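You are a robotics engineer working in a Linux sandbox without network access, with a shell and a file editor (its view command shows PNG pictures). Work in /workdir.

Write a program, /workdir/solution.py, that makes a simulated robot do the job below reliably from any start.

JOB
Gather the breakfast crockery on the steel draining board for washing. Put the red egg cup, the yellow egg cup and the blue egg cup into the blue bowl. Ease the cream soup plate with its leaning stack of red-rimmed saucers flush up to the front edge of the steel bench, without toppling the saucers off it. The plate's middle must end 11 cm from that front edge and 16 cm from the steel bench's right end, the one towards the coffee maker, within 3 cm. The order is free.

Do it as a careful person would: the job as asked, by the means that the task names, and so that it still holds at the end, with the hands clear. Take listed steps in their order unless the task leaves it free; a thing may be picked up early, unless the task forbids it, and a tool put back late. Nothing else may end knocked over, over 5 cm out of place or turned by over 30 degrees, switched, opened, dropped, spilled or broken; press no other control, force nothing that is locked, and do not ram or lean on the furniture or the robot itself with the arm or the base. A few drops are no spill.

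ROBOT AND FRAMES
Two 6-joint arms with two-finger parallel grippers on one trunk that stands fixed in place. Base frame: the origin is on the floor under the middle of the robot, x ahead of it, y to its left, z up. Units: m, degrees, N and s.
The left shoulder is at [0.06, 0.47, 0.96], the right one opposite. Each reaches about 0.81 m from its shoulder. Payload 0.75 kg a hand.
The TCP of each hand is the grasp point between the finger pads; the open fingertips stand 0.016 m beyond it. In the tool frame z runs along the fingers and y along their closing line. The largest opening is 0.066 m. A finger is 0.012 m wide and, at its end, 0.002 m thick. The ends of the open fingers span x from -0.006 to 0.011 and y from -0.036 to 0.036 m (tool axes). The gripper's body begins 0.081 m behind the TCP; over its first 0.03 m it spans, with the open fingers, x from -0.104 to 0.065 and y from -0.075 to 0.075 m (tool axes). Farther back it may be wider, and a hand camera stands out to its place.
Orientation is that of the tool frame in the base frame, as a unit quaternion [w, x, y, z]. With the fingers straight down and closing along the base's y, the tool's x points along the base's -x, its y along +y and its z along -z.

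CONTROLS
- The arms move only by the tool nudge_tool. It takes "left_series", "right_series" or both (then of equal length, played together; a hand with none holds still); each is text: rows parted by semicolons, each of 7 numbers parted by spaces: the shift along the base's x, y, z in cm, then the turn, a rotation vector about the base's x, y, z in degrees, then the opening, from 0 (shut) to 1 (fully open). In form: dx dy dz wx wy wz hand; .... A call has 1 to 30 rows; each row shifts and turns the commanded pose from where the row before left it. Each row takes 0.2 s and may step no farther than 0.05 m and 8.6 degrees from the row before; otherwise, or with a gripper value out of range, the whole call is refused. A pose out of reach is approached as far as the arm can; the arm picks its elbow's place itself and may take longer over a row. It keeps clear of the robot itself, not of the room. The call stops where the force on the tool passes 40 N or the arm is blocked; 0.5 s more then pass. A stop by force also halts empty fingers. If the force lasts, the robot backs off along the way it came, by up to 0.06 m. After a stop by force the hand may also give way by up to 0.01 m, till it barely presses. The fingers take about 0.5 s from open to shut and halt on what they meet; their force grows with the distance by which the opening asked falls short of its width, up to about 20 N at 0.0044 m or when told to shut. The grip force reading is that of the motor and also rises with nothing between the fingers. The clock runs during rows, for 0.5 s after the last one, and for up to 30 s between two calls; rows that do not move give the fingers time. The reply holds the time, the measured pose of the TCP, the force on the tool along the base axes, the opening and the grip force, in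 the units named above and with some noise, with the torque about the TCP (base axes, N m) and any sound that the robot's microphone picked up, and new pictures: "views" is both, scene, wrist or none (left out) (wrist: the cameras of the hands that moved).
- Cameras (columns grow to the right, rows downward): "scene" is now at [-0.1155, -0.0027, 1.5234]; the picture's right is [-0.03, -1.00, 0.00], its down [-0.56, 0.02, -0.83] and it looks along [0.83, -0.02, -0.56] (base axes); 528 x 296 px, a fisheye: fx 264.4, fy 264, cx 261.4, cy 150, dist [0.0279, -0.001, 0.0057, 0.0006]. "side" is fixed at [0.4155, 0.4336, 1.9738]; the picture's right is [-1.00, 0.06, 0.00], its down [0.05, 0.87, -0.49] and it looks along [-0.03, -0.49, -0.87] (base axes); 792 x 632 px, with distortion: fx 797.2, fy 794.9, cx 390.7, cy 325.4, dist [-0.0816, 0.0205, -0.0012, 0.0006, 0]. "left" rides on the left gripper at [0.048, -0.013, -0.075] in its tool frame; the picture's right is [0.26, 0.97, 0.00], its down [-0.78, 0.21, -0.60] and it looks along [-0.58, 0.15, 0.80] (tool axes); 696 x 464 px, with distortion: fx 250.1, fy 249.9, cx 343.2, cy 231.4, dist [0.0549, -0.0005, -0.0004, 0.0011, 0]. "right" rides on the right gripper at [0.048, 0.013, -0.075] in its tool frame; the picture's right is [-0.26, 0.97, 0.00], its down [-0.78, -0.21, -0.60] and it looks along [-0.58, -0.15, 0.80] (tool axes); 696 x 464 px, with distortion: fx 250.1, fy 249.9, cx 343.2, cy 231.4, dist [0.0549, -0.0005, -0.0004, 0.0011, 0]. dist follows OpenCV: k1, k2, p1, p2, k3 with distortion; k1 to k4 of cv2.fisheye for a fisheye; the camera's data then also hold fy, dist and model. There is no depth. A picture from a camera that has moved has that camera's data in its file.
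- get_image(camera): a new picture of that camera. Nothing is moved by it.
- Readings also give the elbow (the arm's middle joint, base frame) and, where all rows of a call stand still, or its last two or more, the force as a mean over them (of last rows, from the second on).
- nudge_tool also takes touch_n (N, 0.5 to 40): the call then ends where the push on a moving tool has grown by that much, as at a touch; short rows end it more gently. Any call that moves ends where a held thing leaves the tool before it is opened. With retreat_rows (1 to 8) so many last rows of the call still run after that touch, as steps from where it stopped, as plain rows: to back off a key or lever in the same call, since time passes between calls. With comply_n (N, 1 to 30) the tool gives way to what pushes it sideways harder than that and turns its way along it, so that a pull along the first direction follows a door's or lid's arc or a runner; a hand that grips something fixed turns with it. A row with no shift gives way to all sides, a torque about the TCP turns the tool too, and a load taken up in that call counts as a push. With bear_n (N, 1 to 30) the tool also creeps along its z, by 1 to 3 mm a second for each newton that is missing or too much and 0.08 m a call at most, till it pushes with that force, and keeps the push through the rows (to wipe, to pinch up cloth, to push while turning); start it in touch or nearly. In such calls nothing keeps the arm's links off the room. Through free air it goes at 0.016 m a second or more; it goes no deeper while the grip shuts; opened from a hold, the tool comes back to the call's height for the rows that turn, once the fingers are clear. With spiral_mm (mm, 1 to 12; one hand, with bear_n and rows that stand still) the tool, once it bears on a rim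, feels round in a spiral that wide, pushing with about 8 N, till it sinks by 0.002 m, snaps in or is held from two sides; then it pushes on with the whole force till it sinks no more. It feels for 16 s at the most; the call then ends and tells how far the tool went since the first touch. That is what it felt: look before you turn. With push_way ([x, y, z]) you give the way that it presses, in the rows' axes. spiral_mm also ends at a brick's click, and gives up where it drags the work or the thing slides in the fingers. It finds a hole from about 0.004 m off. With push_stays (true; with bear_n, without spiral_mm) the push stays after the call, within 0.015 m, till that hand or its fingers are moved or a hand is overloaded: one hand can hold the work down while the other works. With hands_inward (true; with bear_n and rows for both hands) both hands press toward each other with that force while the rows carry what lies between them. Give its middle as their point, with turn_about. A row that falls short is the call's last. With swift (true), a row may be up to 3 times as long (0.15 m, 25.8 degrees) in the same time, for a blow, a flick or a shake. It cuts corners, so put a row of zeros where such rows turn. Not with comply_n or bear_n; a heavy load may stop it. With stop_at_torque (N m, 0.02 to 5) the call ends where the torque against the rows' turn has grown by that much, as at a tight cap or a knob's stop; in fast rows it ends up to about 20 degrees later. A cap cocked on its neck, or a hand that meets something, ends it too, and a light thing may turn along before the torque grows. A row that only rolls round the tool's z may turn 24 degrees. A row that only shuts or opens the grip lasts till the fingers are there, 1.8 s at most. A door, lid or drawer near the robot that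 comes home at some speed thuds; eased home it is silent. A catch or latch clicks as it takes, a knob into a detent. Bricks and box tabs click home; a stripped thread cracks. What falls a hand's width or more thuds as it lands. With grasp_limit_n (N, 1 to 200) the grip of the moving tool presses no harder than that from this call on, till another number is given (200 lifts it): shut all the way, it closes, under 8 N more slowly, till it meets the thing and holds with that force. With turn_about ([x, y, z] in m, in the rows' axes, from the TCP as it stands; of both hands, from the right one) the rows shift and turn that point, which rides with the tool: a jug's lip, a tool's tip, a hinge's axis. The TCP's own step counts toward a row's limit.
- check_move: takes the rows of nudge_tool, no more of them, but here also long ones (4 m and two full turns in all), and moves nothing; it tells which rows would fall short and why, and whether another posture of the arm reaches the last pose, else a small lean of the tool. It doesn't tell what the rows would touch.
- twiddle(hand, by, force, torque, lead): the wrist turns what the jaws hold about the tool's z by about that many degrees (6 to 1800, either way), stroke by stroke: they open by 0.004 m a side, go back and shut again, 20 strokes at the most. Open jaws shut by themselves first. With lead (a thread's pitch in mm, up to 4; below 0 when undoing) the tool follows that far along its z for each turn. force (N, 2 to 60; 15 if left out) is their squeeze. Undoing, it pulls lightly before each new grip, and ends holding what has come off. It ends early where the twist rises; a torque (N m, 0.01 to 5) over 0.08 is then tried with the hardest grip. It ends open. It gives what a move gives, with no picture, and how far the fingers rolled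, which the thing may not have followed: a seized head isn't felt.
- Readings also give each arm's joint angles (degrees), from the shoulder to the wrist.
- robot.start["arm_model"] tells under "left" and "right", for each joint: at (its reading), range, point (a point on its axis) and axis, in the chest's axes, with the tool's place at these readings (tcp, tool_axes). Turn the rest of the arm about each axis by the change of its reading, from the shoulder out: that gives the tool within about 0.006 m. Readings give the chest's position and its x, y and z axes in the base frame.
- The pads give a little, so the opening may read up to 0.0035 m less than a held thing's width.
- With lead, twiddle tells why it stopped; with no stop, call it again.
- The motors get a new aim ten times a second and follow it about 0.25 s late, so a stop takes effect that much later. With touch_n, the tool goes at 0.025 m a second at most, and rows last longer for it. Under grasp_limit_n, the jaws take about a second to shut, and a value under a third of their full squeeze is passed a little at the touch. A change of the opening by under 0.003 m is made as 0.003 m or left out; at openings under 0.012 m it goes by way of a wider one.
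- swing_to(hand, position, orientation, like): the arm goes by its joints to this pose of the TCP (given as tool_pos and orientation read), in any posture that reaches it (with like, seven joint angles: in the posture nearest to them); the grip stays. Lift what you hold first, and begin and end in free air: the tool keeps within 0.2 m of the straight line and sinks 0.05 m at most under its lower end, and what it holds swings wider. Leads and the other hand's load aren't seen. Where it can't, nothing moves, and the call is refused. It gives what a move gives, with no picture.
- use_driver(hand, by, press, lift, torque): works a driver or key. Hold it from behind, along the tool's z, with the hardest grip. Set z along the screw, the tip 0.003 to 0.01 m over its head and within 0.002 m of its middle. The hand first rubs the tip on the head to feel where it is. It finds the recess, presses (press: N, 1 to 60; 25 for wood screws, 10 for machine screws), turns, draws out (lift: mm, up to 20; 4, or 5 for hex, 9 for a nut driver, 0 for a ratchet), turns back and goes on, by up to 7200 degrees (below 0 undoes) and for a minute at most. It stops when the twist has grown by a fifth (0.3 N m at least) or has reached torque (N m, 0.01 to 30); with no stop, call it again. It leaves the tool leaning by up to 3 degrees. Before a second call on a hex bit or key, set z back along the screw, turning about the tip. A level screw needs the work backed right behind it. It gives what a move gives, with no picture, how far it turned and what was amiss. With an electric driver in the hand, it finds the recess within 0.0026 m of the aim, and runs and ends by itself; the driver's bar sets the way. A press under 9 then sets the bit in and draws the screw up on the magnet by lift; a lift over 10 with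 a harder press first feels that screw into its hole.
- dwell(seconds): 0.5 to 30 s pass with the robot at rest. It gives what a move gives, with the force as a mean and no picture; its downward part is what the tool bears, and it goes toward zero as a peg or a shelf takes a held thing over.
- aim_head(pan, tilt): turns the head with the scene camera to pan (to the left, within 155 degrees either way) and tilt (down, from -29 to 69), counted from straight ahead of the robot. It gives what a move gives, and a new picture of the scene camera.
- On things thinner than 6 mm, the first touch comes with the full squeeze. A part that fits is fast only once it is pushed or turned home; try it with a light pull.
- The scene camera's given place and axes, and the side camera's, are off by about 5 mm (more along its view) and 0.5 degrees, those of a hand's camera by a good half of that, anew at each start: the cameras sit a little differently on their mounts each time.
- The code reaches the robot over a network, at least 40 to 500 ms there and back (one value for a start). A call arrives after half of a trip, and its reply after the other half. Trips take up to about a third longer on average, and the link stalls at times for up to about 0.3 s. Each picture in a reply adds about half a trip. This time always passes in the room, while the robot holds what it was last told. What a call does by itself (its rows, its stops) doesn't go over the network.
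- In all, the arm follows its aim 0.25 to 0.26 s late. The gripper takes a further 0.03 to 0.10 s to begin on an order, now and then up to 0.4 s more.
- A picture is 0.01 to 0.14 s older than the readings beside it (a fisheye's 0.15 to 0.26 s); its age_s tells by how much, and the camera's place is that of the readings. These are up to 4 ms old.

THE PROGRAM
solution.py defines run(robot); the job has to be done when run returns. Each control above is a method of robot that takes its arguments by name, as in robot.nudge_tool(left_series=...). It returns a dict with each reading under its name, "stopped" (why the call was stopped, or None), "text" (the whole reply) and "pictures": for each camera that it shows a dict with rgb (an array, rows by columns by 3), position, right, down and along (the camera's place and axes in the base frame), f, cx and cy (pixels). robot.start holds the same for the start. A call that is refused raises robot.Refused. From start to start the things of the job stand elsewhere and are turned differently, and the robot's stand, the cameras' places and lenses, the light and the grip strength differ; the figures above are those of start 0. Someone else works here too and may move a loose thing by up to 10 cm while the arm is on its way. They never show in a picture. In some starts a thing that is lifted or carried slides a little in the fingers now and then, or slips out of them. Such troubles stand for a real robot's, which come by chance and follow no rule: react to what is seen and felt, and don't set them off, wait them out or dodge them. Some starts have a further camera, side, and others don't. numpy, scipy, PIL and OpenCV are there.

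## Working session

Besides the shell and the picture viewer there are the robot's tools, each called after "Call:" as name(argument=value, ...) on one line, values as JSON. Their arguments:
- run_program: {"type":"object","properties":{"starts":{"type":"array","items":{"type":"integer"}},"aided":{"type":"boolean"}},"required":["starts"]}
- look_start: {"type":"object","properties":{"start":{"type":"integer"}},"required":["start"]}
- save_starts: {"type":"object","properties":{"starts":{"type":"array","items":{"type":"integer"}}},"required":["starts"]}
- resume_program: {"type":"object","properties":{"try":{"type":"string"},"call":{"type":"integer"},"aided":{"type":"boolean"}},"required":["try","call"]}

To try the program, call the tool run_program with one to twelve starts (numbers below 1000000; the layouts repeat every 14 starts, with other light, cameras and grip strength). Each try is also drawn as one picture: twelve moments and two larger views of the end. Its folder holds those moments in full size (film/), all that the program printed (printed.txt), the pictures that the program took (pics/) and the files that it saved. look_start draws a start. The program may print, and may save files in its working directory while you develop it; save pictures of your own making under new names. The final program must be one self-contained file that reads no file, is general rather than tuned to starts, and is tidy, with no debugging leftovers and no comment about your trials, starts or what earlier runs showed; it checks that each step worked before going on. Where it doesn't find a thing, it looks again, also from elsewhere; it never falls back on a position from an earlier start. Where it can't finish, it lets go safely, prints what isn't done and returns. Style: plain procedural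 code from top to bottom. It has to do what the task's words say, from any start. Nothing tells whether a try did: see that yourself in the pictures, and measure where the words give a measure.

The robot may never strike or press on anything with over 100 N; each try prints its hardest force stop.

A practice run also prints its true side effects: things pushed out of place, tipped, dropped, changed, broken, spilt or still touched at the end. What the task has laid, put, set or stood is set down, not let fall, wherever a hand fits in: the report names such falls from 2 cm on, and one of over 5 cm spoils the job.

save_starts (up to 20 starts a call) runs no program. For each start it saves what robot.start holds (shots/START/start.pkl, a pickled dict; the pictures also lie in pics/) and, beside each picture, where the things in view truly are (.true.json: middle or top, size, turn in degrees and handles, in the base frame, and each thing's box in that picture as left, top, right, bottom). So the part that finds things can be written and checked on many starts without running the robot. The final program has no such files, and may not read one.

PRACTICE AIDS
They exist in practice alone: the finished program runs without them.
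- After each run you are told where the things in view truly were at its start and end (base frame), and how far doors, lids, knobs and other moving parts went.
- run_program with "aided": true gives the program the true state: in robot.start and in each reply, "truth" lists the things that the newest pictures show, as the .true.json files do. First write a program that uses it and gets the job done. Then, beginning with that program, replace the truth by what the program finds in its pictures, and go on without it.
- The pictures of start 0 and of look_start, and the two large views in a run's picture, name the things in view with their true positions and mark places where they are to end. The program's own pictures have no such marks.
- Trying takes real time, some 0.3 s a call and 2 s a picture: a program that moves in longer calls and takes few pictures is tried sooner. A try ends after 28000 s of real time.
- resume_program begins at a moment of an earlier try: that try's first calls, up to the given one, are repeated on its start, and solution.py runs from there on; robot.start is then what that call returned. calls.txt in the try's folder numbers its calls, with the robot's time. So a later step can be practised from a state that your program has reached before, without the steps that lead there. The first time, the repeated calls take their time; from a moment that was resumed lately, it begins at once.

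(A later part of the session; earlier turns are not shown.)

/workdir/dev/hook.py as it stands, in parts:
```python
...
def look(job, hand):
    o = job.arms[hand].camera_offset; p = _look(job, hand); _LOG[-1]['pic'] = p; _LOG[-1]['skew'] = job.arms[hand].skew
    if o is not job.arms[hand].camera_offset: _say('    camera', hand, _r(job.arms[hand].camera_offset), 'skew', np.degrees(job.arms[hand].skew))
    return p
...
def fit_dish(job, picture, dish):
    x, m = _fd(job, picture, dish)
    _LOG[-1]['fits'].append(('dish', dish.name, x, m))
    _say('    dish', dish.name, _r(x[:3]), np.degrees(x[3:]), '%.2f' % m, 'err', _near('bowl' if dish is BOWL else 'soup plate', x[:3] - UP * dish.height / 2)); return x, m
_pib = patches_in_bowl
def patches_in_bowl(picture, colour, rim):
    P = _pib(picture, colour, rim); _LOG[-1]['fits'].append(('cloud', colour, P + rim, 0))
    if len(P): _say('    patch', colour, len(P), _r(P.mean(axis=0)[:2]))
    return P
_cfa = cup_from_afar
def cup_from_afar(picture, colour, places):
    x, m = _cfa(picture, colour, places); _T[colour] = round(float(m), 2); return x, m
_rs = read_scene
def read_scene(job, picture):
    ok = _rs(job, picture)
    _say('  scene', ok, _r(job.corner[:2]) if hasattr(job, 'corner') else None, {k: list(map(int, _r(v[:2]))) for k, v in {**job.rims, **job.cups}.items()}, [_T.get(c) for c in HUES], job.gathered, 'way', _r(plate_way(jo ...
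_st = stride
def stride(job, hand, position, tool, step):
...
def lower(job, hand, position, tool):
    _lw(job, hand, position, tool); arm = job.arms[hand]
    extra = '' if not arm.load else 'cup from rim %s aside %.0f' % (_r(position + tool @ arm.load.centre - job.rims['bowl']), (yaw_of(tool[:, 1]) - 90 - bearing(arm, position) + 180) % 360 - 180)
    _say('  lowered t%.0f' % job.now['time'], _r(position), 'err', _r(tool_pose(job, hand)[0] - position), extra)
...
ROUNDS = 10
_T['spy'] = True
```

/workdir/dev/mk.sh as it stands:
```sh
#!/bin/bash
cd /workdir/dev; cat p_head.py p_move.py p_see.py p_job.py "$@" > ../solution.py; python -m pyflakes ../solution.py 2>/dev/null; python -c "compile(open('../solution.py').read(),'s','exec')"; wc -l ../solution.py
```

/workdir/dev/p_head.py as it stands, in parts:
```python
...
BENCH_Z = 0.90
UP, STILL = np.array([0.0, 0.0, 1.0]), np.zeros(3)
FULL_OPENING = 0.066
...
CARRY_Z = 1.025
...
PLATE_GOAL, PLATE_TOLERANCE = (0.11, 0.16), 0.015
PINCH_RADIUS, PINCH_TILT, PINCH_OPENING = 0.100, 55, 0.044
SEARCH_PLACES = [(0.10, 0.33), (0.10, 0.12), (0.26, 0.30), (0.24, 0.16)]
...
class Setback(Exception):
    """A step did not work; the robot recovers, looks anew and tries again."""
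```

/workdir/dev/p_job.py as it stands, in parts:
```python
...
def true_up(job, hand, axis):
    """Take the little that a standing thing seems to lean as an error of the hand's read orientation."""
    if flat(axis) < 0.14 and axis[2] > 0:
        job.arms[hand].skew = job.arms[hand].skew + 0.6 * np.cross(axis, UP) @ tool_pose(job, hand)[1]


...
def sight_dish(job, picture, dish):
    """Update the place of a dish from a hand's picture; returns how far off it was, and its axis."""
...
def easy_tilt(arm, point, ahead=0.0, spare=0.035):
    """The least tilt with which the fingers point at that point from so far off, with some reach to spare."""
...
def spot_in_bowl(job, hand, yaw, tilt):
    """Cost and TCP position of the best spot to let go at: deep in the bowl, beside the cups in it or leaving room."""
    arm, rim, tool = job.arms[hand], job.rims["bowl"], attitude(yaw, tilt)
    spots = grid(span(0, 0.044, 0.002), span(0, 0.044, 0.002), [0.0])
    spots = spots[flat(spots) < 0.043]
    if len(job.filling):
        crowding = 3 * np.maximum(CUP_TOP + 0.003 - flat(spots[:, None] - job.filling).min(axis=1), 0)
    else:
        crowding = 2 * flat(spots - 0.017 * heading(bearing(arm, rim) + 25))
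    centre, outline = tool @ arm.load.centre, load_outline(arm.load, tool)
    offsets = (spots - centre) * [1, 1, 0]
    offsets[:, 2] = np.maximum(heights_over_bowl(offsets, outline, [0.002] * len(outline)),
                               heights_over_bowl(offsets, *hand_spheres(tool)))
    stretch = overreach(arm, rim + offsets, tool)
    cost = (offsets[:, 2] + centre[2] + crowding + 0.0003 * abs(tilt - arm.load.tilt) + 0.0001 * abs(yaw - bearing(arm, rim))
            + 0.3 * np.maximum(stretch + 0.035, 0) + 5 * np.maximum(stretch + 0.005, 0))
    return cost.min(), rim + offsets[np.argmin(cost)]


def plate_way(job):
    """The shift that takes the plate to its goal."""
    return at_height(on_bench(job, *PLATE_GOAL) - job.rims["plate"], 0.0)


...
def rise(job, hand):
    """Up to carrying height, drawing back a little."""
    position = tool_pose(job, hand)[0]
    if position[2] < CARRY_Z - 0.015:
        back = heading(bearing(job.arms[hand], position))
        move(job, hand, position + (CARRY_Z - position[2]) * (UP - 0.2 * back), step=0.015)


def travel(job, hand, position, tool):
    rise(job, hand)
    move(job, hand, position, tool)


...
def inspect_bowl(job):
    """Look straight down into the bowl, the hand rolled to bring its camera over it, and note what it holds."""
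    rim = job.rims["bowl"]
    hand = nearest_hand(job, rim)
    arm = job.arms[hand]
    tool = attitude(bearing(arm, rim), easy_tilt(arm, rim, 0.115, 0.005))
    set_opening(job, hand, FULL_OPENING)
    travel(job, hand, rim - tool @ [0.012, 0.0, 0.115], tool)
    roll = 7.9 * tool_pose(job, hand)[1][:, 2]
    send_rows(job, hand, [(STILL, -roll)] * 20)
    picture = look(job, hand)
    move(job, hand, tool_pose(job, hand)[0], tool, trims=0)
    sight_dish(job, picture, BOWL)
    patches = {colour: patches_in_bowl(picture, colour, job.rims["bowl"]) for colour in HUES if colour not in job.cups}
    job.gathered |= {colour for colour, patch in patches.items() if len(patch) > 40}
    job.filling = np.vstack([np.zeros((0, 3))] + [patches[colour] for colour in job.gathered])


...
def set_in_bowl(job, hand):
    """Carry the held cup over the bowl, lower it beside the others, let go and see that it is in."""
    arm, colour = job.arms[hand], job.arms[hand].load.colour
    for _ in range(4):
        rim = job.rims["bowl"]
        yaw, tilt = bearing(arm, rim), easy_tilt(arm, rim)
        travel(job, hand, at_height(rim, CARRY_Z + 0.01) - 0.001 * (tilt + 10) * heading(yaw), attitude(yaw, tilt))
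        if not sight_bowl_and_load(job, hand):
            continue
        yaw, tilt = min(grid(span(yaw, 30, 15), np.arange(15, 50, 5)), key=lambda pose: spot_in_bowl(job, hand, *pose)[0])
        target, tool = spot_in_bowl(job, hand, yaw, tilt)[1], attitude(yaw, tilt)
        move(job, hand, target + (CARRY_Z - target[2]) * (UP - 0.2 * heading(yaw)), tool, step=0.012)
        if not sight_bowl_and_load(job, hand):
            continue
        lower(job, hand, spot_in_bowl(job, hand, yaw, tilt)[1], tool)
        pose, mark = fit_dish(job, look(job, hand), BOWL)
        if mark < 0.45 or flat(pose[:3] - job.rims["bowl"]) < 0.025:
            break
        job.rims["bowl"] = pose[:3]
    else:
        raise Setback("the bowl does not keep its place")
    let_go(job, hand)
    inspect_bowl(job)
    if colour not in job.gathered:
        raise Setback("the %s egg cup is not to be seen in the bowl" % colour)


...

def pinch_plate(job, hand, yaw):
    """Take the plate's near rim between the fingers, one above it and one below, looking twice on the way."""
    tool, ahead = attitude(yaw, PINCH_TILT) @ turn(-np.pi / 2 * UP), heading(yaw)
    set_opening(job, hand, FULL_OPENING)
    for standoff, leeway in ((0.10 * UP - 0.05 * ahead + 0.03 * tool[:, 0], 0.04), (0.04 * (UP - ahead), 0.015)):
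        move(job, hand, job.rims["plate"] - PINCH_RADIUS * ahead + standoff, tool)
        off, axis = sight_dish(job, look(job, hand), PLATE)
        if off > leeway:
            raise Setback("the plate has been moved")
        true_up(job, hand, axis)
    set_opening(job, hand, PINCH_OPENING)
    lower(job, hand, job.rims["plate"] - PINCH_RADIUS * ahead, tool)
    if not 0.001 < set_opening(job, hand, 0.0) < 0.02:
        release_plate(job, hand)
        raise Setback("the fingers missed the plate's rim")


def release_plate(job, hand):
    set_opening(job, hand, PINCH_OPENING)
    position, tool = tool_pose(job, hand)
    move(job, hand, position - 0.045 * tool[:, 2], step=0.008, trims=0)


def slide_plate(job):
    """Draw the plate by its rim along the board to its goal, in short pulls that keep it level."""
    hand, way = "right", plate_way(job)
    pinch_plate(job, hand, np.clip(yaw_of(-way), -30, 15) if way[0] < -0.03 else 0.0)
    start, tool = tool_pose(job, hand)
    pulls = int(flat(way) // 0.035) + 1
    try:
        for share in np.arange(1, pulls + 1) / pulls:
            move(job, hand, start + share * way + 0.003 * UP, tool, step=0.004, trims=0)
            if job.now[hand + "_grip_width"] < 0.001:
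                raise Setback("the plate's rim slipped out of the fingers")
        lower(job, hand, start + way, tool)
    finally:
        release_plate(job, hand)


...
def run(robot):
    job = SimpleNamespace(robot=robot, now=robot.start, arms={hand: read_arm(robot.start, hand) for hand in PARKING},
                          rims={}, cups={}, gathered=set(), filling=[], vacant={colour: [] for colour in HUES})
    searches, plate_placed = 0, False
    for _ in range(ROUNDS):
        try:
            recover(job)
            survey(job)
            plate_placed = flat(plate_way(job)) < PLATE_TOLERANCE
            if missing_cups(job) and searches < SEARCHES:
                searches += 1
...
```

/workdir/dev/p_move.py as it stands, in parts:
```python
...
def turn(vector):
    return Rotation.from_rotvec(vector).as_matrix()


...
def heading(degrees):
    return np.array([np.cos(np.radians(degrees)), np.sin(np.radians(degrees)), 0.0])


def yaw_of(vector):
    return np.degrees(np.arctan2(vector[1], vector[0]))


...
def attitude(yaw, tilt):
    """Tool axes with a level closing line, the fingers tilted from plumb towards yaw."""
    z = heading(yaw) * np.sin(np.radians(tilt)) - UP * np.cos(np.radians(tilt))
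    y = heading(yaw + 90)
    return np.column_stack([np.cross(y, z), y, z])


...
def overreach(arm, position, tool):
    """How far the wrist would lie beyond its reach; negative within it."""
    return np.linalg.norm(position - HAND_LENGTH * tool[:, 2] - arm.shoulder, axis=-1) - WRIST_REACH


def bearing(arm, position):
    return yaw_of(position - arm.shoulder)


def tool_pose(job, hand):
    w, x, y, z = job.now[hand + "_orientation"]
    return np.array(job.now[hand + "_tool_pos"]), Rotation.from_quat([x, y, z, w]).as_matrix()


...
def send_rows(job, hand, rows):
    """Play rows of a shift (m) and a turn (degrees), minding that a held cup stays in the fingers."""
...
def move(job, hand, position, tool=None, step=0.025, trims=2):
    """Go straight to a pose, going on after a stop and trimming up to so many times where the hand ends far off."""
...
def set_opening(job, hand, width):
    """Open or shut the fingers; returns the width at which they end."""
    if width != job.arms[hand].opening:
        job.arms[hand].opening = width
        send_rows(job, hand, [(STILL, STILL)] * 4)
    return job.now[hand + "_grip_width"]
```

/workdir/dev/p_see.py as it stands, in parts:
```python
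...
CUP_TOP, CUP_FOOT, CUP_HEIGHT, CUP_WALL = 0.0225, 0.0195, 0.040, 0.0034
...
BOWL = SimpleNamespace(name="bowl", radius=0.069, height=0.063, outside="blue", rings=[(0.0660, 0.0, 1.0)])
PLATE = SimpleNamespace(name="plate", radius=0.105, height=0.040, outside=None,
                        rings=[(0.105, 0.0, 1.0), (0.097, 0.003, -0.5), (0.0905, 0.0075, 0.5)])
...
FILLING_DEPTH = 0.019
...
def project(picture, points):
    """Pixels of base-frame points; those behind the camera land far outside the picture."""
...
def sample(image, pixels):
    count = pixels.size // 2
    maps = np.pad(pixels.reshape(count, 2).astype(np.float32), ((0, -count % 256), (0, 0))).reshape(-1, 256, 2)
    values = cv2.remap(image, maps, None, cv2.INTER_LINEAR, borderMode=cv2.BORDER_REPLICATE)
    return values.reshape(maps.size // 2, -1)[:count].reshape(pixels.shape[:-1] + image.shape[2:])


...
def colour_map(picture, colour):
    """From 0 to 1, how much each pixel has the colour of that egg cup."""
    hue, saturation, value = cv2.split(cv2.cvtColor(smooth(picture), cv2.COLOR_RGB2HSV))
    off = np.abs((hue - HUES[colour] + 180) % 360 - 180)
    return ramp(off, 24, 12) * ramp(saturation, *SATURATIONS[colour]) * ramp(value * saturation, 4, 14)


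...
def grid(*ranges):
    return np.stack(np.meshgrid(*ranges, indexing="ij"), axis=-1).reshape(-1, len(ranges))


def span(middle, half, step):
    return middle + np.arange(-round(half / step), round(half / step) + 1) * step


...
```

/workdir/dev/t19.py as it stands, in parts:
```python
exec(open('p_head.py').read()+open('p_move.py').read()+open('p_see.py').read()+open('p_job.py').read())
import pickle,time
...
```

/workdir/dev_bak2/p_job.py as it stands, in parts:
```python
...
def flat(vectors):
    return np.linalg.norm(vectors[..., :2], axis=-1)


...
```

```bash
cd /workdir/dev; python - <<'E'
j=open('p_job.py').read()
def rep(a,b):
    global j
    assert a in j, a
    j=j.replace(a,b)
rep('''    """Up to carrying height, drawing back a little."""
    position = tool_pose(job, hand)[0]
    if position[2] < CARRY_Z - 0.015:
        back = heading(bearing(job.arms[hand], position))
        move(job, hand, position + (CARRY_Z - position[2]) * (UP - 0.2 * back), step=0.015)
''','''    """Straight up to carrying height, drawing back only as far as the arm's reach demands."""
    arm, (position, tool) = job.arms[hand], tool_pose(job, hand)
    if position[2] < CARRY_Z - 0.015:
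        position[2] = CARRY_Z
        move(job, hand, position - max(0.0, overreach(arm, position, tool)) * heading(bearing(arm, position)), step=0.015)
''')
rep('''    tool = attitude(bearing(arm, rim), easy_tilt(arm, rim, 0.115, 0.005))
    set_opening(job, hand, FULL_OPENING)
    travel(job, hand, rim - tool @ [0.012, 0.0, 0.115], tool)
    roll = 7.9 * tool_pose(job, hand)[1][:, 2]
    send_rows(job, hand, [(STILL, -roll)] * 20)
    picture = look(job, hand)
    move(job, hand, tool_pose(job, hand)[0], tool, trims=0)
    sight_dish(job, picture, BOWL)
''','''    tool = attitude(bearing(arm, rim), easy_tilt(arm, rim, 0.115, 0.02))
    lookout = rim - tool @ [0.012, 0.0, 0.115]
    set_opening(job, hand, FULL_OPENING)
    travel(job, hand, lookout, tool)
    move(job, hand, lookout, tool @ turn(np.radians(-155) * UP), trims=0)
    picture = look(job, hand)
    move(job, hand, lookout, tool, trims=0)
    sight_dish(job, picture, BOWL)
''')
rep("crowding = 3 * np.maximum(CUP_TOP + 0.003 -","crowding = 3 * np.maximum(CUP_TOP + 0.0025 -")
rep("heading(bearing(arm, rim) + 25))","heading(bearing(arm, rim) + 15))")
rep("[0.002] * len(outline)","[0.0012] * len(outline)")
rep('''        lower(job, hand, spot_in_bowl(job, hand, yaw, tilt)[1], tool)
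        pose, mark = fit_dish(job, look(job, hand), BOWL)
        if mark < 0.45 or flat(pose[:3] - job.rims["bowl"]) < 0.025:
            break
        job.rims["bowl"] = pose[:3]
    else:
        raise Setback("the bowl does not keep its place")
''','''        target = spot_in_bowl(job, hand, yaw, tilt)[1]
        lower(job, hand, target, tool)
        pose, mark = fit_dish(job, look(job, hand), BOWL)
        if mark > 0.45 and flat(pose[:3] - job.rims["bowl"]) > 0.025:
            job.rims["bowl"] = pose[:3]
        elif tool_pose(job, hand)[0][2] > target[2] + 0.012:
            job.filling = np.vstack([job.filling, target + tool @ arm.load.centre - job.rims["bowl"]])
        else:
            break
    else:
        raise Setback("the %s egg cup does not get down into the bowl" % colour)
''')
rep('job.filling = np.vstack([np.zeros((0, 3))] + [patches[colour] for colour in job.gathered])','job.filling = np.vstack([NOTHING] + [patches[colour] for colour in job.gathered])')
rep("filling=[],","filling=NOTHING,")
a=j.index('def pinch_plate'); b=j.index('def release_plate')
j=j[:a]+'''def pinch_plate(job, hand):
    """Take the plate's near rim between the fingers, one above it and one below, looking twice on the way."""
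    set_opening(job, hand, FULL_OPENING)
    for _ in range(4):
        way = plate_way(job)
        yaw = np.clip(yaw_of(-way), -30, 15) if way[0] < -0.03 else 0.0
        tool, ahead = attitude(yaw, PINCH_TILT) @ turn(-np.pi / 2 * UP), heading(yaw)
        for standoff in (0.10 * UP - 0.05 * ahead + 0.03 * tool[:, 0], 0.04 * (UP - ahead)):
            move(job, hand, job.rims["plate"] - PINCH_RADIUS * ahead + standoff, tool)
            off, axis = sight_dish(job, look(job, hand), PLATE)
            true_up(job, hand, axis)
        if off < 0.02:
            break
    else:
        raise Setback("the plate does not keep its place")
    set_opening(job, hand, PINCH_OPENING)
    lower(job, hand, job.rims["plate"] - PINCH_RADIUS * ahead, tool)
    if not 0.0007 < set_opening(job, hand, 0.0) < 0.02:
        release_plate(job, hand)
        raise Setback("the fingers missed the plate's rim")


'''+j[b:]
rep('''    hand, way = "right", plate_way(job)
    pinch_plate(job, hand, np.clip(yaw_of(-way), -30, 15) if way[0] < -0.03 else 0.0)
    start, tool = tool_pose(job, hand)
''','''    hand, seen_by_head = "right", job.rims["plate"]
    pinch_plate(job, hand)
    # Within what head and hand can disagree by, the plate has not moved and the goal is off by the same.
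    way = plate_way(job) + np.clip(job.rims["plate"] - seen_by_head, -DISAGREEMENT, DISAGREEMENT)
    start, tool = tool_pose(job, hand)
''')
rep('''_grip_width"] < 0.001:''','''_grip_width"] < 0.0007:''')
open('p_job.py','w').write(j)
h=open('p_head.py').read()
h=h.replace("UP, STILL = np.array([0.0, 0.0, 1.0]), np.zeros(3)","UP, STILL, NOTHING = np.array([0.0, 0.0, 1.0]), np.zeros(3), np.zeros((0, 3))")
h=h.replace("PINCH_RADIUS,","DISAGREEMENT = np.array([0.015, 0.03, 0.0])\nPINCH_RADIUS,")
open('p_head.py','w').write(h)
s=open('p_see.py').read()
a=s.index('def patches_in_bowl')
s=s[:a]+'''def patches_in_bowl(picture, colour, rim):
    """What that cup covers, seen through the bowl's mouth, as points from the rim's centre at a cup's height."""
    offsets = grid(span(0, 0.06, 0.003), span(0, 0.06, 0.003), [-FILLING_DEPTH])
    sight = picture["position"] - rim - offsets
    crossing = offsets + sight * FILLING_DEPTH / sight[:, 2:]
    offsets = offsets[np.linalg.norm(crossing, axis=1) < BOWL.radius - 0.009]
    patch = offsets[sample(colour_map(picture, colour), project(picture, rim + offsets)) > 0.8]
    if len(patch) < 30:
        return NOTHING
    patch = patch[flat(patch - np.median(patch, axis=0)) < 0.036]
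    return np.vstack([patch, (patch + patch.mean(axis=0)) / 2]) if len(patch) else NOTHING
'''
open('p_see.py','w').write(s)
j=open('p_job.py').read()
rep("if len(patch) > 40}","if len(patch)}")
open('p_job.py','w').write(j)
k=open('hook.py').read().replace("_T['spy'] = True\n","")
open('hook.py','w').write(k)
E
./mk.sh hook.py; python t19.py 2>&1 | sed 's/ t[0-9.]*$//' | head -20
```

```text
1081 ../solution.py
dist 0.53 easy 15 inspect 15
  aside 0 tilt 15 rho 17 ang 17 z -31 gap 1 stretch -73
  aside 0 tilt 15 rho 33 ang 193 z -13 gap 1 stretch -111
  aside 0 tilt 15 rho 40 ang -89 z -0 gap 1 stretch -75
dist 0.6 easy 20 inspect 20
  aside 0 tilt 25 rho 17 ang 17 z -31 gap 1 stretch -43
  aside 0 tilt 20 rho 33 ang 193 z -13 gap 1 stretch -64
  aside 0 tilt 25 rho 40 ang -89 z -0 gap 1 stretch -46
dist 0.65 easy 35 inspect 25
  aside 0 tilt 35 rho 15 ang 15 z -33 gap 1 stretch -30
  aside 0 tilt 35 rho 33 ang 193 z -13 gap 1 stretch -69
  aside 0 tilt 35 rho 41 ang 114 z 2 gap 2 stretch -48
dist 0.68 easy 45 inspect 30
  aside 0 tilt 40 rho 17 ang 17 z -27 gap 5 stretch -15
  aside 0 tilt 35 rho 33 ang 193 z -13 gap 1 stretch -40
  aside 0 tilt 40 rho 41 ang 114 z 1 gap 2 stretch -38
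dist 0.706 easy 45 inspect 35
  aside 0 tilt 45 rho 15 ang 15 z -23 gap 10 stretch -7
  aside 0 tilt 40 rho 33 ang 185 z -13 gap 1 stretch -34
  aside 0 tilt 45 rho 40 ang -97 z -2 gap 1 stretch -20
```

Call:
run_program(starts=[7,8,9,11,13,14,18], aided=true)

```text
start 7: the program ran to its end; ended at 273 s after 124 calls; force stops 0; side effects: none; picture: runs/015_start7/film.png
truly, at the start (base frame, m): egg cup middle [0.341, -0.132, 0.92], turned 156.0 degrees; bowl middle [0.472, 0.133, 0.932], turned 88.0 degrees; egg cup middle [0.335, 0.123, 0.92], turned 13.0 degrees; egg cup middle [0.408, -0.053, 0.92], turned 94.0 degrees; soup plate middle [0.55, -0.1, 0.92], turned -90.0 degrees; steel draining board top [0.5, -0.03, 0.9], turned -90.0 degrees; coffee maker switch middle [0.474, -0.336, 1.01], turned to -0.0 degrees (shut 0.0, open 24.0); saucer middle [0.555, -0.111, 0.925], turned -90.0 degrees; small jar middle [0.38, -0.328, 0.851], turned -90.0 degrees; saucer middle [0.55, -0.106, 0.916], turned -90.0 degrees; coffee maker middle [0.454, -0.455, 1.076], turned -136.0 degrees; filter holder middle [0.394, -0.521, 1.15], turned -116.0 degrees; coffee maker water arm with the filter lid middle [0.415, -0.5, 1.228], turned to 0.0 degrees (shut 0.0, open 75.0); coffee jug middle [0.396, -0.528, 1.024], turned -104.0 degrees; pull-out bread board middle [0.541, -0.046, 0.836], slid to 0.0 (shut 0.0, open 0.32); dishwasher power button middle [0.296, -0.333, 0.757], slid to -0.0 (shut 0.0, open 0.004)
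truly, at the end (base frame, m): egg cup middle [0.482, 0.171, 0.95], turned -167.0 degrees; bowl middle [0.473, 0.14, 0.932], turned 84.0 degrees; egg cup middle [0.489, 0.132, 0.927], turned 35.0 degrees; egg cup middle [0.447, 0.139, 0.933], turned 132.0 degrees; soup plate middle [0.398, -0.095, 0.92], turned -91.0 degrees; steel draining board top [0.5, -0.03, 0.9], turned -90.0 degrees; filter holder middle [0.394, -0.521, 1.15], turned -116.0 degrees; coffee maker water arm with the filter lid middle [0.415, -0.5, 1.228], turned to 0.0 degrees (shut 0.0, open 75.0); coffee jug middle [0.396, -0.528, 1.024], turned -104.0 degrees; coffee maker switch middle [0.474, -0.336, 1.01], turned to -0.0 degrees (shut 0.0, open 24.0); coffee maker middle [0.454, -0.455, 1.076], turned -136.0 degrees; small jar middle [0.38, -0.328, 0.851], turned -90.0 degrees; saucer middle [0.406, -0.106, 0.925], turned -93.0 degrees; saucer middle [0.402, -0.102, 0.916], turned -93.0 degrees; dishwasher power button middle [0.296, -0.333, 0.757], slid to -0.0 (shut 0.0, open 0.004); dishwasher start button middle [0.296, -0.405, 0.757], slid to -0.0 (shut 0.0, open 0.004)
truly, parts that move: coffee maker switch turns from 0 (shut) to 24 (open) degrees: -0 at the start, -0 to -0 on the way, -0 at the end; coffee maker water arm with the filter lid turns from 0 (shut) to 75 (open) degrees: 0 at the start, 0 to 0 on the way, 0 at the end; pull-out bread board slides from 0 (shut) to 320 (open) mm: 0 at the start, 0 to 0 on the way, 0 at the end; dishwasher power button slides from 0 (shut) to 4 (open) mm: -0 at the start, -0 to -0 on the way, -0 at the end; dishwasher start button slides from 0 (shut) to 4 (open) mm: -0 at the start, -0 to -0 on the way, -0 at the end; coffee maker tank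 lid turns from 0 (shut) to 105 (open) degrees: 100 at the start, 100 to 100 on the way, 100 at the end; kettle switch turns from 0 (shut) to 14 (open) degrees: 0 at the start, 0 to 0 on the way, 0 at the end; top sink bench drawer slides from 0 (shut) to 380 (open) mm: 0 at the start, 0 to 0 on the way, 0 at the end
Done.

start 8: the program ran to its end; ended at 220 s after 120 calls; force stops 0; side effects: none; picture: runs/015_start8/film.png
truly, at the start (base frame, m): egg cup middle [0.325, -0.041, 0.92], turned 28.0 degrees; bowl middle [0.425, 0.097, 0.932], turned -94.0 degrees; egg cup middle [0.277, 0.134, 0.92], turned 80.0 degrees; egg cup middle [0.278, 0.061, 0.92], turned 44.0 degrees; soup plate middle [0.5, -0.1, 0.92], turned -90.0 degrees; steel draining board top [0.45, -0.03, 0.9], turned -90.0 degrees; saucer middle [0.505, -0.111, 0.925], turned -90.0 degrees; saucer middle [0.5, -0.106, 0.916], turned -90.0 degrees; coffee maker switch middle [0.424, -0.336, 1.01], turned to -0.0 degrees (shut 0.0, open 24.0); pull-out bread board middle [0.491, -0.046, 0.836], slid to 0.0 (shut 0.0, open 0.32); small jar middle [0.33, -0.328, 0.851], turned -90.0 degrees; coffee maker middle [0.404, -0.455, 1.076], turned -136.0 degrees; coffee maker water arm with the filter lid middle [0.365, -0.5, 1.228], turned to 0.0 degrees (shut 0.0, open 75.0); filter holder middle [0.344, -0.521, 1.15], turned -116.0 degrees; sink squeegee middle [0.695, -0.001, 1.001], turned -90.0 degrees; top sink bench drawer middle [0.458, -0.046, 0.745], slid to 0.0 (shut 0.0, open 0.38)
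truly, at the end (base frame, m): egg cup middle [0.393, 0.061, 0.952], turned 40.0 degrees; bowl middle [0.412, 0.093, 0.932], turned -100.0 degrees; egg cup middle [0.426, 0.086, 0.925], turned 89.0 degrees; egg cup middle [0.391, 0.107, 0.94], turned 55.0 degrees; soup plate middle [0.347, -0.09, 0.92], turned -91.0 degrees; steel draining board top [0.45, -0.03, 0.9], turned -90.0 degrees; filter holder middle [0.344, -0.521, 1.15], turned -116.0 degrees; coffee maker water arm with the filter lid middle [0.365, -0.5, 1.228], turned to 0.0 degrees (shut 0.0, open 75.0); coffee maker switch middle [0.424, -0.336, 1.01], turned to -0.0 degrees (shut 0.0, open 24.0); coffee jug middle [0.346, -0.528, 1.024], turned -104.0 degrees; coffee maker middle [0.404, -0.455, 1.076], turned -136.0 degrees; small jar middle [0.33, -0.328, 0.851], turned -90.0 degrees; saucer middle [0.356, -0.099, 0.925], turned -88.0 degrees; saucer middle [0.351, -0.095, 0.916], turned -89.0 degrees; coffee maker tank lid middle [0.526, -0.438, 1.274], turned to 100.0 degrees (shut 0.0, open 105.0); dishwasher power button middle [0.246, -0.333, 0.757], slid to -0.0 (shut 0.0, open 0.004)
truly, parts that move: coffee maker switch turns from 0 (shut) to 24 (open) degrees: -0 at the start, -0 to -0 on the way, -0 at the end; pull-out bread board slides from 0 (shut) to 320 (open) mm: 0 at the start, 0 to 0 on the way, 0 at the end; coffee maker water arm with the filter lid turns from 0 (shut) to 75 (open) degrees: 0 at the start, 0 to 0 on the way, 0 at the end; top sink bench drawer slides from 0 (shut) to 380 (open) mm: 0 at the start, 0 to 0 on the way, 0 at the end; coffee maker tank lid turns from 0 (shut) to 105 (open) degrees: 100 at the start, 100 to 100 on the way, 100 at the end; dishwasher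 power button slides from 0 (shut) to 4 (open) mm: -0 at the start, -0 to -0 on the way, -0 at the end; dishwasher start button slides from 0 (shut) to 4 (open) mm: -0 at the start, -0 to -0 on the way, -0 at the end; kettle switch turns from 0 (shut) to 14 (open) degrees: 0 at the start, 0 to 0 on the way, 0 at the end
Done.

start 9: the program ran to its end; ended at 201 s after 115 calls; force stops 0; side effects: none; picture: runs/015_start9/film.png
truly, at the start (base frame, m): egg cup middle [0.337, -0.098, 0.92], turned -121.0 degrees; bowl middle [0.529, 0.15, 0.932], turned 93.0 degrees; egg cup middle [0.381, 0.192, 0.92], turned -17.0 degrees; egg cup middle [0.397, -0.003, 0.92], turned 26.0 degrees; soup plate middle [0.55, -0.05, 0.92], turned -90.0 degrees; steel draining board top [0.5, 0.02, 0.9], turned -90.0 degrees; coffee maker switch middle [0.474, -0.286, 1.01], turned to -0.0 degrees (shut 0.0, open 24.0); saucer middle [0.555, -0.061, 0.925], turned -90.0 degrees; saucer middle [0.55, -0.056, 0.916], turned -90.0 degrees; small jar middle [0.38, -0.278, 0.851], turned -90.0 degrees; coffee maker middle [0.454, -0.405, 1.076], turned -136.0 degrees; filter holder middle [0.394, -0.471, 1.15], turned -116.0 degrees; coffee maker water arm with the filter lid middle [0.415, -0.45, 1.228], turned to 0.0 degrees (shut 0.0, open 75.0); coffee jug middle [0.396, -0.478, 1.024], turned -104.0 degrees; pull-out bread board middle [0.541, 0.004, 0.836], slid to 0.0 (shut 0.0, open 0.32); dishwasher power button middle [0.296, -0.283, 0.757], slid to -0.0 (shut 0.0, open 0.004)
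truly, at the end (base frame, m): egg cup middle [0.53, 0.188, 0.944], turned -93.0 degrees; bowl middle [0.529, 0.158, 0.932], turned 90.0 degrees; egg cup middle [0.544, 0.149, 0.927], turned -7.0 degrees; egg cup middle [0.502, 0.151, 0.943], turned 22.0 degrees; soup plate middle [0.395, -0.041, 0.92], turned -89.0 degrees; steel draining board top [0.5, 0.02, 0.9], turned -90.0 degrees; filter holder middle [0.394, -0.471, 1.15], turned -116.0 degrees; coffee maker water arm with the filter lid middle [0.415, -0.45, 1.228], turned to 0.0 degrees (shut 0.0, open 75.0); coffee jug middle [0.396, -0.478, 1.024], turned -104.0 degrees; coffee maker switch middle [0.474, -0.286, 1.01], turned to -0.0 degrees (shut 0.0, open 24.0); coffee maker middle [0.454, -0.405, 1.076], turned -136.0 degrees; coffee maker tank lid middle [0.576, -0.388, 1.274], turned to 100.0 degrees (shut 0.0, open 105.0); kettle switch middle [0.368, -0.382, 1.536], turned to 0.0 degrees (shut 0.0, open 14.0); dishwasher start button middle [0.296, -0.355, 0.757], slid to -0.0 (shut 0.0, open 0.004); dishwasher power button middle [0.296, -0.283, 0.757], slid to -0.0 (shut 0.0, open 0.004); saucer middle [0.401, -0.052, 0.925], turned -89.0 degrees
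truly, parts that move: coffee maker switch turns from 0 (shut) to 24 (open) degrees: -0 at the start, -0 to -0 on the way, -0 at the end; coffee maker water arm with the filter lid turns from 0 (shut) to 75 (open) degrees: 0 at the start, 0 to 0 on the way, 0 at the end; pull-out bread board slides from 0 (shut) to 320 (open) mm: 0 at the start, 0 to 0 on the way, 0 at the end; dishwasher power button slides from 0 (shut) to 4 (open) mm: -0 at the start, -0 to -0 on the way, -0 at the end; coffee maker tank lid turns from 0 (shut) to 105 (open) degrees: 100 at the start, 100 to 100 on the way, 100 at the end; dishwasher start button slides from 0 (shut) to 4 (open) mm: -0 at the start, -0 to -0 on the way, -0 at the end; kettle switch turns from 0 (shut) to 14 (open) degrees: 0 at the start, 0 to 0 on the way, 0 at the end; top sink bench drawer slides from 0 (shut) to 380 (open) mm: 0 at the start, 0 to 0 on the way, 0 at the end
Done.

start 11: the program ran to its end; ended at 241 s after 142 calls; force stops 0; side effects: none; picture: runs/015_start11/film.png
truly, at the start (base frame, m): egg cup middle [0.34, -0.259, 0.92], turned -143.0 degrees; bowl middle [0.504, 0.085, 0.932], turned -178.0 degrees; egg cup middle [0.322, 0.094, 0.92], turned 155.0 degrees; egg cup middle [0.389, -0.117, 0.92], turned -105.0 degrees; soup plate middle [0.55, -0.15, 0.92], turned -90.0 degrees; steel draining board top [0.5, -0.08, 0.9], turned -90.0 degrees; coffee maker switch middle [0.474, -0.386, 1.01], turned to -0.0 degrees (shut 0.0, open 24.0); saucer middle [0.555, -0.161, 0.925], turned -90.0 degrees; saucer middle [0.55, -0.156, 0.916], turned -90.0 degrees; small jar middle [0.38, -0.378, 0.851], turned -90.0 degrees; coffee maker middle [0.454, -0.505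, 1.076], turned -136.0 degrees; filter holder middle [0.394, -0.571, 1.15], turned -116.0 degrees; coffee maker water arm with the filter lid middle [0.415, -0.55, 1.228], turned to 0.0 degrees (shut 0.0, open 75.0); coffee jug middle [0.396, -0.578, 1.024], turned -104.0 degrees; pull-out bread board middle [0.541, -0.096, 0.836], slid to 0.0 (shut 0.0, open 0.32); coffee maker tank lid middle [0.576, -0.488, 1.274], turned to 100.0 degrees (shut 0.0, open 105.0)
truly, at the end (base frame, m): egg cup middle [0.482, 0.051, 0.959], turned -103.0 degrees; bowl middle [0.502, 0.085, 0.932], turned 180.0 degrees; egg cup middle [0.513, 0.077, 0.924], turned 168.0 degrees; egg cup middle [0.479, 0.101, 0.941], turned -95.0 degrees; soup plate middle [0.398, -0.141, 0.92], turned -92.0 degrees; steel draining board top [0.5, -0.08, 0.9], turned -90.0 degrees; filter holder middle [0.394, -0.571, 1.15], turned -116.0 degrees; coffee maker water arm with the filter lid middle [0.415, -0.55, 1.228], turned to 0.0 degrees (shut 0.0, open 75.0); coffee maker switch middle [0.474, -0.386, 1.01], turned to -0.0 degrees (shut 0.0, open 24.0); coffee jug middle [0.396, -0.578, 1.024], turned -104.0 degrees; small jar middle [0.38, -0.378, 0.851], turned -90.0 degrees; saucer middle [0.408, -0.146, 0.925], turned -85.0 degrees; saucer middle [0.404, -0.142, 0.916], turned -86.0 degrees; coffee maker middle [0.454, -0.505, 1.076], turned -136.0 degrees; dishwasher power button middle [0.296, -0.383, 0.757], slid to -0.0 (shut 0.0, open 0.004); dishwasher start button middle [0.296, -0.455, 0.757], slid to -0.0 (shut 0.0, open 0.004)
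truly, parts that move: coffee maker switch turns from 0 (shut) to 24 (open) degrees: -0 at the start, -0 to -0 on the way, -0 at the end; coffee maker water arm with the filter lid turns from 0 (shut) to 75 (open) degrees: 0 at the start, 0 to 0 on the way, 0 at the end; pull-out bread board slides from 0 (shut) to 320 (open) mm: 0 at the start, 0 to 0 on the way, 0 at the end; coffee maker tank lid turns from 0 (shut) to 105 (open) degrees: 100 at the start, 100 to 100 on the way, 100 at the end; dishwasher power button slides from 0 (shut) to 4 (open) mm: -0 at the start, -0 to -0 on the way, -0 at the end; dishwasher start button slides from 0 (shut) to 4 (open) mm: -0 at the start, -0 to -0 on the way, -0 at the end; top sink bench drawer slides from 0 (shut) to 380 (open) mm: 0 at the start, 0 to 0 on the way, 0 at the end; second sink bench drawer slides from 0 (shut) to 380 (open) mm: 0 at the start, 0 to 0 on the way, 0 at the end
Done.

start 13: the program ran to its end; ended at 315 s after 147 calls; force stops 0; side effects: none; picture: runs/015_start13/film.png
truly, at the start (base frame, m): egg cup middle [0.322, -0.136, 0.92], turned -68.0 degrees; bowl middle [0.582, 0.118, 0.932], turned -81.0 degrees; egg cup middle [0.331, 0.157, 0.92], turned -137.0 degrees; egg cup middle [0.371, 0.07, 0.92], turned 168.0 degrees; soup plate middle [0.55, -0.1, 0.92], turned -90.0 degrees; steel draining board top [0.5, -0.03, 0.9], turned -90.0 degrees; coffee maker switch middle [0.474, -0.336, 1.01], turned to -0.0 degrees (shut 0.0, open 24.0); saucer middle [0.555, -0.111, 0.925], turned -90.0 degrees; saucer middle [0.55, -0.106, 0.916], turned -90.0 degrees; small jar middle [0.38, -0.328, 0.851], turned -90.0 degrees; pull-out bread board middle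 [0.541, -0.046, 0.836], slid to 0.0 (shut 0.0, open 0.32); coffee maker middle [0.454, -0.455, 1.076], turned -136.0 degrees; filter holder middle [0.394, -0.521, 1.15], turned -116.0 degrees; coffee maker water arm with the filter lid middle [0.415, -0.5, 1.228], turned to 0.0 degrees (shut 0.0, open 75.0)
truly, at the end (base frame, m): egg cup middle [0.547, 0.098, 0.942], turned -5.0 degrees; bowl middle [0.57, 0.115, 0.932], turned -74.0 degrees; egg cup middle [0.587, 0.105, 0.929], turned -101.0 degrees; egg cup middle [0.565, 0.142, 0.936], turned 162.0 degrees; soup plate middle [0.399, -0.095, 0.92], turned -94.0 degrees; steel draining board top [0.5, -0.03, 0.9], turned -90.0 degrees; filter holder middle [0.394, -0.521, 1.15], turned -116.0 degrees; coffee maker water arm with the filter lid middle [0.415, -0.5, 1.228], turned to 0.0 degrees (shut 0.0, open 75.0); coffee jug middle [0.396, -0.528, 1.024], turned -104.0 degrees; coffee maker switch middle [0.474, -0.336, 1.01], turned to -0.0 degrees (shut 0.0, open 24.0); coffee maker middle [0.454, -0.455, 1.076], turned -136.0 degrees; saucer middle [0.407, -0.101, 0.924], turned -87.0 degrees; saucer middle [0.404, -0.098, 0.916], turned -88.0 degrees; dishwasher power button middle [0.296, -0.333, 0.757], slid to -0.0 (shut 0.0, open 0.004); dishwasher start button middle [0.296, -0.405, 0.757], slid to -0.0 (shut 0.0, open 0.004); kettle switch middle [0.368, -0.432, 1.536], turned to 0.0 degrees (shut 0.0, open 14.0)
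truly, parts that move: coffee maker switch turns from 0 (shut) to 24 (open) degrees: -0 at the start, -0 to -0 on the way, -0 at the end; pull-out bread board slides from 0 (shut) to 320 (open) mm: 0 at the start, 0 to 0 on the way, 0 at the end; coffee maker water arm with the filter lid turns from 0 (shut) to 75 (open) degrees: 0 at the start, 0 to 0 on the way, 0 at the end; dishwasher power button slides from 0 (shut) to 4 (open) mm: -0 at the start, -0 to -0 on the way, -0 at the end; dishwasher start button slides from 0 (shut) to 4 (open) mm: -0 at the start, -0 to -0 on the way, -0 at the end; coffee maker tank lid turns from 0 (shut) to 105 (open) degrees: 100 at the start, 100 to 100 on the way, 100 at the end; kettle switch turns from 0 (shut) to 14 (open) degrees: 0 at the start, 0 to 0 on the way, 0 at the end; top sink bench drawer slides from 0 (shut) to 380 (open) mm: 0 at the start, 0 to 0 on the way, 0 at the end
Setback: the blue egg cup is out of reach
Done.

start 14: the program ran to its end; ended at 241 s after 150 calls; force stops 0; side effects: none; picture: runs/015_start14/film.png
truly, at the start (base frame, m): egg cup middle [0.399, -0.258, 0.92], turned -163.0 degrees; bowl middle [0.56, 0.074, 0.932], turned 163.0 degrees; egg cup middle [0.41, 0.062, 0.92], turned 26.0 degrees; egg cup middle [0.445, -0.05, 0.92], turned -105.0 degrees; soup plate middle [0.6, -0.15, 0.92], turned -90.0 degrees; steel draining board top [0.55, -0.08, 0.9], turned -90.0 degrees; small jar middle [0.43, -0.378, 0.851], turned -90.0 degrees; saucer middle [0.605, -0.161, 0.925], turned -90.0 degrees; saucer middle [0.6, -0.156, 0.916], turned -90.0 degrees; coffee maker middle [0.504, -0.505, 1.076], turned -136.0 degrees; filter holder middle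 [0.444, -0.571, 1.15], turned -116.0 degrees; coffee maker water arm with the filter lid middle [0.465, -0.55, 1.228], turned to 0.0 degrees (shut 0.0, open 75.0); coffee jug middle [0.446, -0.578, 1.024], turned -104.0 degrees; pull-out bread board middle [0.591, -0.097, 0.836], slid to 0.0 (shut 0.0, open 0.32); dishwasher power button middle [0.346, -0.383, 0.757], slid to -0.0 (shut 0.0, open 0.004)
truly, at the end (base frame, m): egg cup middle [0.534, 0.048, 0.941], turned -129.0 degrees; bowl middle [0.549, 0.071, 0.932], turned 168.0 degrees; egg cup middle [0.568, 0.069, 0.929], turned 40.0 degrees; egg cup middle [0.533, 0.091, 0.938], turned -81.0 degrees; soup plate middle [0.443, -0.14, 0.92], turned -87.0 degrees; steel draining board top [0.55, -0.08, 0.9], turned -90.0 degrees; filter holder middle [0.444, -0.571, 1.15], turned -116.0 degrees; coffee maker water arm with the filter lid middle [0.465, -0.55, 1.228], turned to 0.0 degrees (shut 0.0, open 75.0); coffee maker switch middle [0.524, -0.386, 1.01], turned to -0.0 degrees (shut 0.0, open 24.0); coffee jug middle [0.446, -0.578, 1.024], turned -104.0 degrees; saucer middle [0.448, -0.151, 0.925], turned -90.0 degrees; saucer middle [0.444, -0.147, 0.916], turned -89.0 degrees; small jar middle [0.43, -0.378, 0.851], turned -90.0 degrees; coffee maker middle [0.504, -0.505, 1.076], turned -136.0 degrees; dishwasher power button middle [0.346, -0.383, 0.757], slid to -0.0 (shut 0.0, open 0.004)
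truly, parts that move: coffee maker water arm with the filter lid turns from 0 (shut) to 75 (open) degrees: 0 at the start, 0 to 0 on the way, 0 at the end; pull-out bread board slides from 0 (shut) to 320 (open) mm: 0 at the start, 0 to 0 on the way, 0 at the end; dishwasher power button slides from 0 (shut) to 4 (open) mm: -0 at the start, -0 to -0 on the way, -0 at the end; dishwasher start button slides from 0 (shut) to 4 (open) mm: -0 at the start, -0 to -0 on the way, -0 at the end; coffee maker switch turns from 0 (shut) to 24 (open) degrees: -0 at the start, -0 to -0 on the way, -0 at the end; top sink bench drawer slides from 0 (shut) to 380 (open) mm: 0 at the start, 0 to 0 on the way, 0 at the end; second sink bench drawer slides from 0 (shut) to 380 (open) mm: 0 at the start, 0 to 0 on the way, 0 at the end
Done.

start 18: the program ran to its end; ended at 262 s after 146 calls; force stops 0; side effects: none; picture: runs/015_start18/film.png
truly, at the start (base frame, m): egg cup middle [0.426, -0.251, 0.92], turned 109.0 degrees; bowl middle [0.645, 0.075, 0.932], turned 10.0 degrees; egg cup middle [0.52, 0.086, 0.92], turned -15.0 degrees; egg cup middle [0.38, -0.041, 0.92], turned -153.0 degrees; soup plate middle [0.6, -0.15, 0.92], turned -90.0 degrees; steel draining board top [0.55, -0.08, 0.9], turned -90.0 degrees; coffee maker switch middle [0.524, -0.386, 1.01], turned to -0.0 degrees (shut 0.0, open 24.0); saucer middle [0.605, -0.161, 0.925], turned -90.0 degrees; saucer middle [0.6, -0.156, 0.916], turned -90.0 degrees; small jar middle [0.43, -0.378, 0.851], turned -90.0 degrees; coffee maker middle [0.504, -0.505, 1.076], turned -136.0 degrees; filter holder middle [0.444, -0.571, 1.15], turned -116.0 degrees; coffee maker water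 arm with the filter lid middle [0.465, -0.55, 1.228], turned to 0.0 degrees (shut 0.0, open 75.0); coffee jug middle [0.446, -0.578, 1.024], turned -104.0 degrees; pull-out bread board middle [0.591, -0.097, 0.836], slid to 0.0 (shut 0.0, open 0.32); dishwasher power button middle [0.346, -0.383, 0.757], slid to -0.0 (shut 0.0, open 0.004)
truly, at the end (base frame, m): egg cup middle [0.62, 0.038, 0.949], turned 141.0 degrees; bowl middle [0.634, 0.067, 0.932], turned 8.0 degrees; egg cup middle [0.652, 0.063, 0.928], turned -3.0 degrees; egg cup middle [0.614, 0.079, 0.938], turned -147.0 degrees; soup plate middle [0.45, -0.139, 0.92], turned -91.0 degrees; steel draining board top [0.55, -0.08, 0.9], turned -90.0 degrees; filter holder middle [0.444, -0.571, 1.15], turned -116.0 degrees; coffee maker water arm with the filter lid middle [0.465, -0.55, 1.228], turned to 0.0 degrees (shut 0.0, open 75.0); coffee maker switch middle [0.524, -0.386, 1.01], turned to -0.0 degrees (shut 0.0, open 24.0); coffee jug middle [0.446, -0.578, 1.024], turned -104.0 degrees; small jar middle [0.43, -0.378, 0.851], turned -90.0 degrees; saucer middle [0.458, -0.148, 0.925], turned -88.0 degrees; saucer middle [0.453, -0.144, 0.916], turned -88.0 degrees; coffee maker middle [0.504, -0.505, 1.076], turned -136.0 degrees; dishwasher power button middle [0.346, -0.383, 0.757], slid to -0.0 (shut 0.0, open 0.004)
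truly, parts that move: coffee maker switch turns from 0 (shut) to 24 (open) degrees: -0 at the start, -0 to -0 on the way, -0 at the end; coffee maker water arm with the filter lid turns from 0 (shut) to 75 (open) degrees: 0 at the start, 0 to 0 on the way, 0 at the end; pull-out bread board slides from 0 (shut) to 320 (open) mm: 0 at the start, 0 to 0 on the way, 0 at the end; dishwasher power button slides from 0 (shut) to 4 (open) mm: -0 at the start, -0 to -0 on the way, -0 at the end; top sink bench drawer slides from 0 (shut) to 380 (open) mm: 0 at the start, 0 to 0 on the way, 0 at the end; second sink bench drawer slides from 0 (shut) to 380 (open) mm: 0 at the start, 0 to 0 on the way, 0 at the end; tap spout turns from -50 (shut) to 50 (open) degrees: 18 at the start, 18 to 18 on the way, 18 at the end; tap lever turns from 0 (shut) to 25 (open) degrees: -0 at the start, -0 to -0 on the way, -0 at the end
Done.
```

```bash
cd /workdir/dev; ls; wc -l p_*.py; cat mk.sh; ls /workdir /workdir/runs
```

```text
b.sh
c.sh
e1.py
e2.py
e3.py
e4.py
explib.py
geo.py
hook.py
kin.py
lag.py
lag2.py
mk.sh
mont.py
ov.py
p_head.py
p_job.py
p_move.py
p_see.py
show.py
showb.py
sim.py
sim2.py
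summ.py
t1.py
t10.py
t11.py
t12.py
t13.py
t14.py
t15.py
t16.py
t17.py
t18.py
t19.py
t2.py
t20.py
t3.py
t4.py
t5.py
t6.py
t7.py
t8.py
t9.py
v.sh
viz.py
   32 p_head.py
  490 p_job.py
  168 p_move.py
  320 p_see.py
 1010 total
#!/bin/bash
cd /workdir/dev; cat p_head.py p_move.py p_see.py p_job.py "$@" > ../solution.py; python -m pyflakes ../solution.py 2>/dev/null; python -c "compile(open('../solution.py').read(),'s','exec')"; wc -l ../solution.py
/workdir:
dev
dev_bak1
dev_bak2
m_a.png
m_b.png
m_s0.png
m_scene.png
pics
runs
shots
solution.py
start0

/workdir/runs:
002_start0
003_start0
004_start10
004_start4
004_start6
005_start3
005_start4
007_start3
008_start0
009_start0
010_start0
010_start1
010_start2
010_start4
010_start6
010_start9
011_start2
011_start4
011_start6
012_start2
013_start2
014_start0
014_start1
014_start10
014_start12
014_start3
014_start5
015_start11
015_start13
015_start14
015_start18
015_start7
015_start8
015_start9
```

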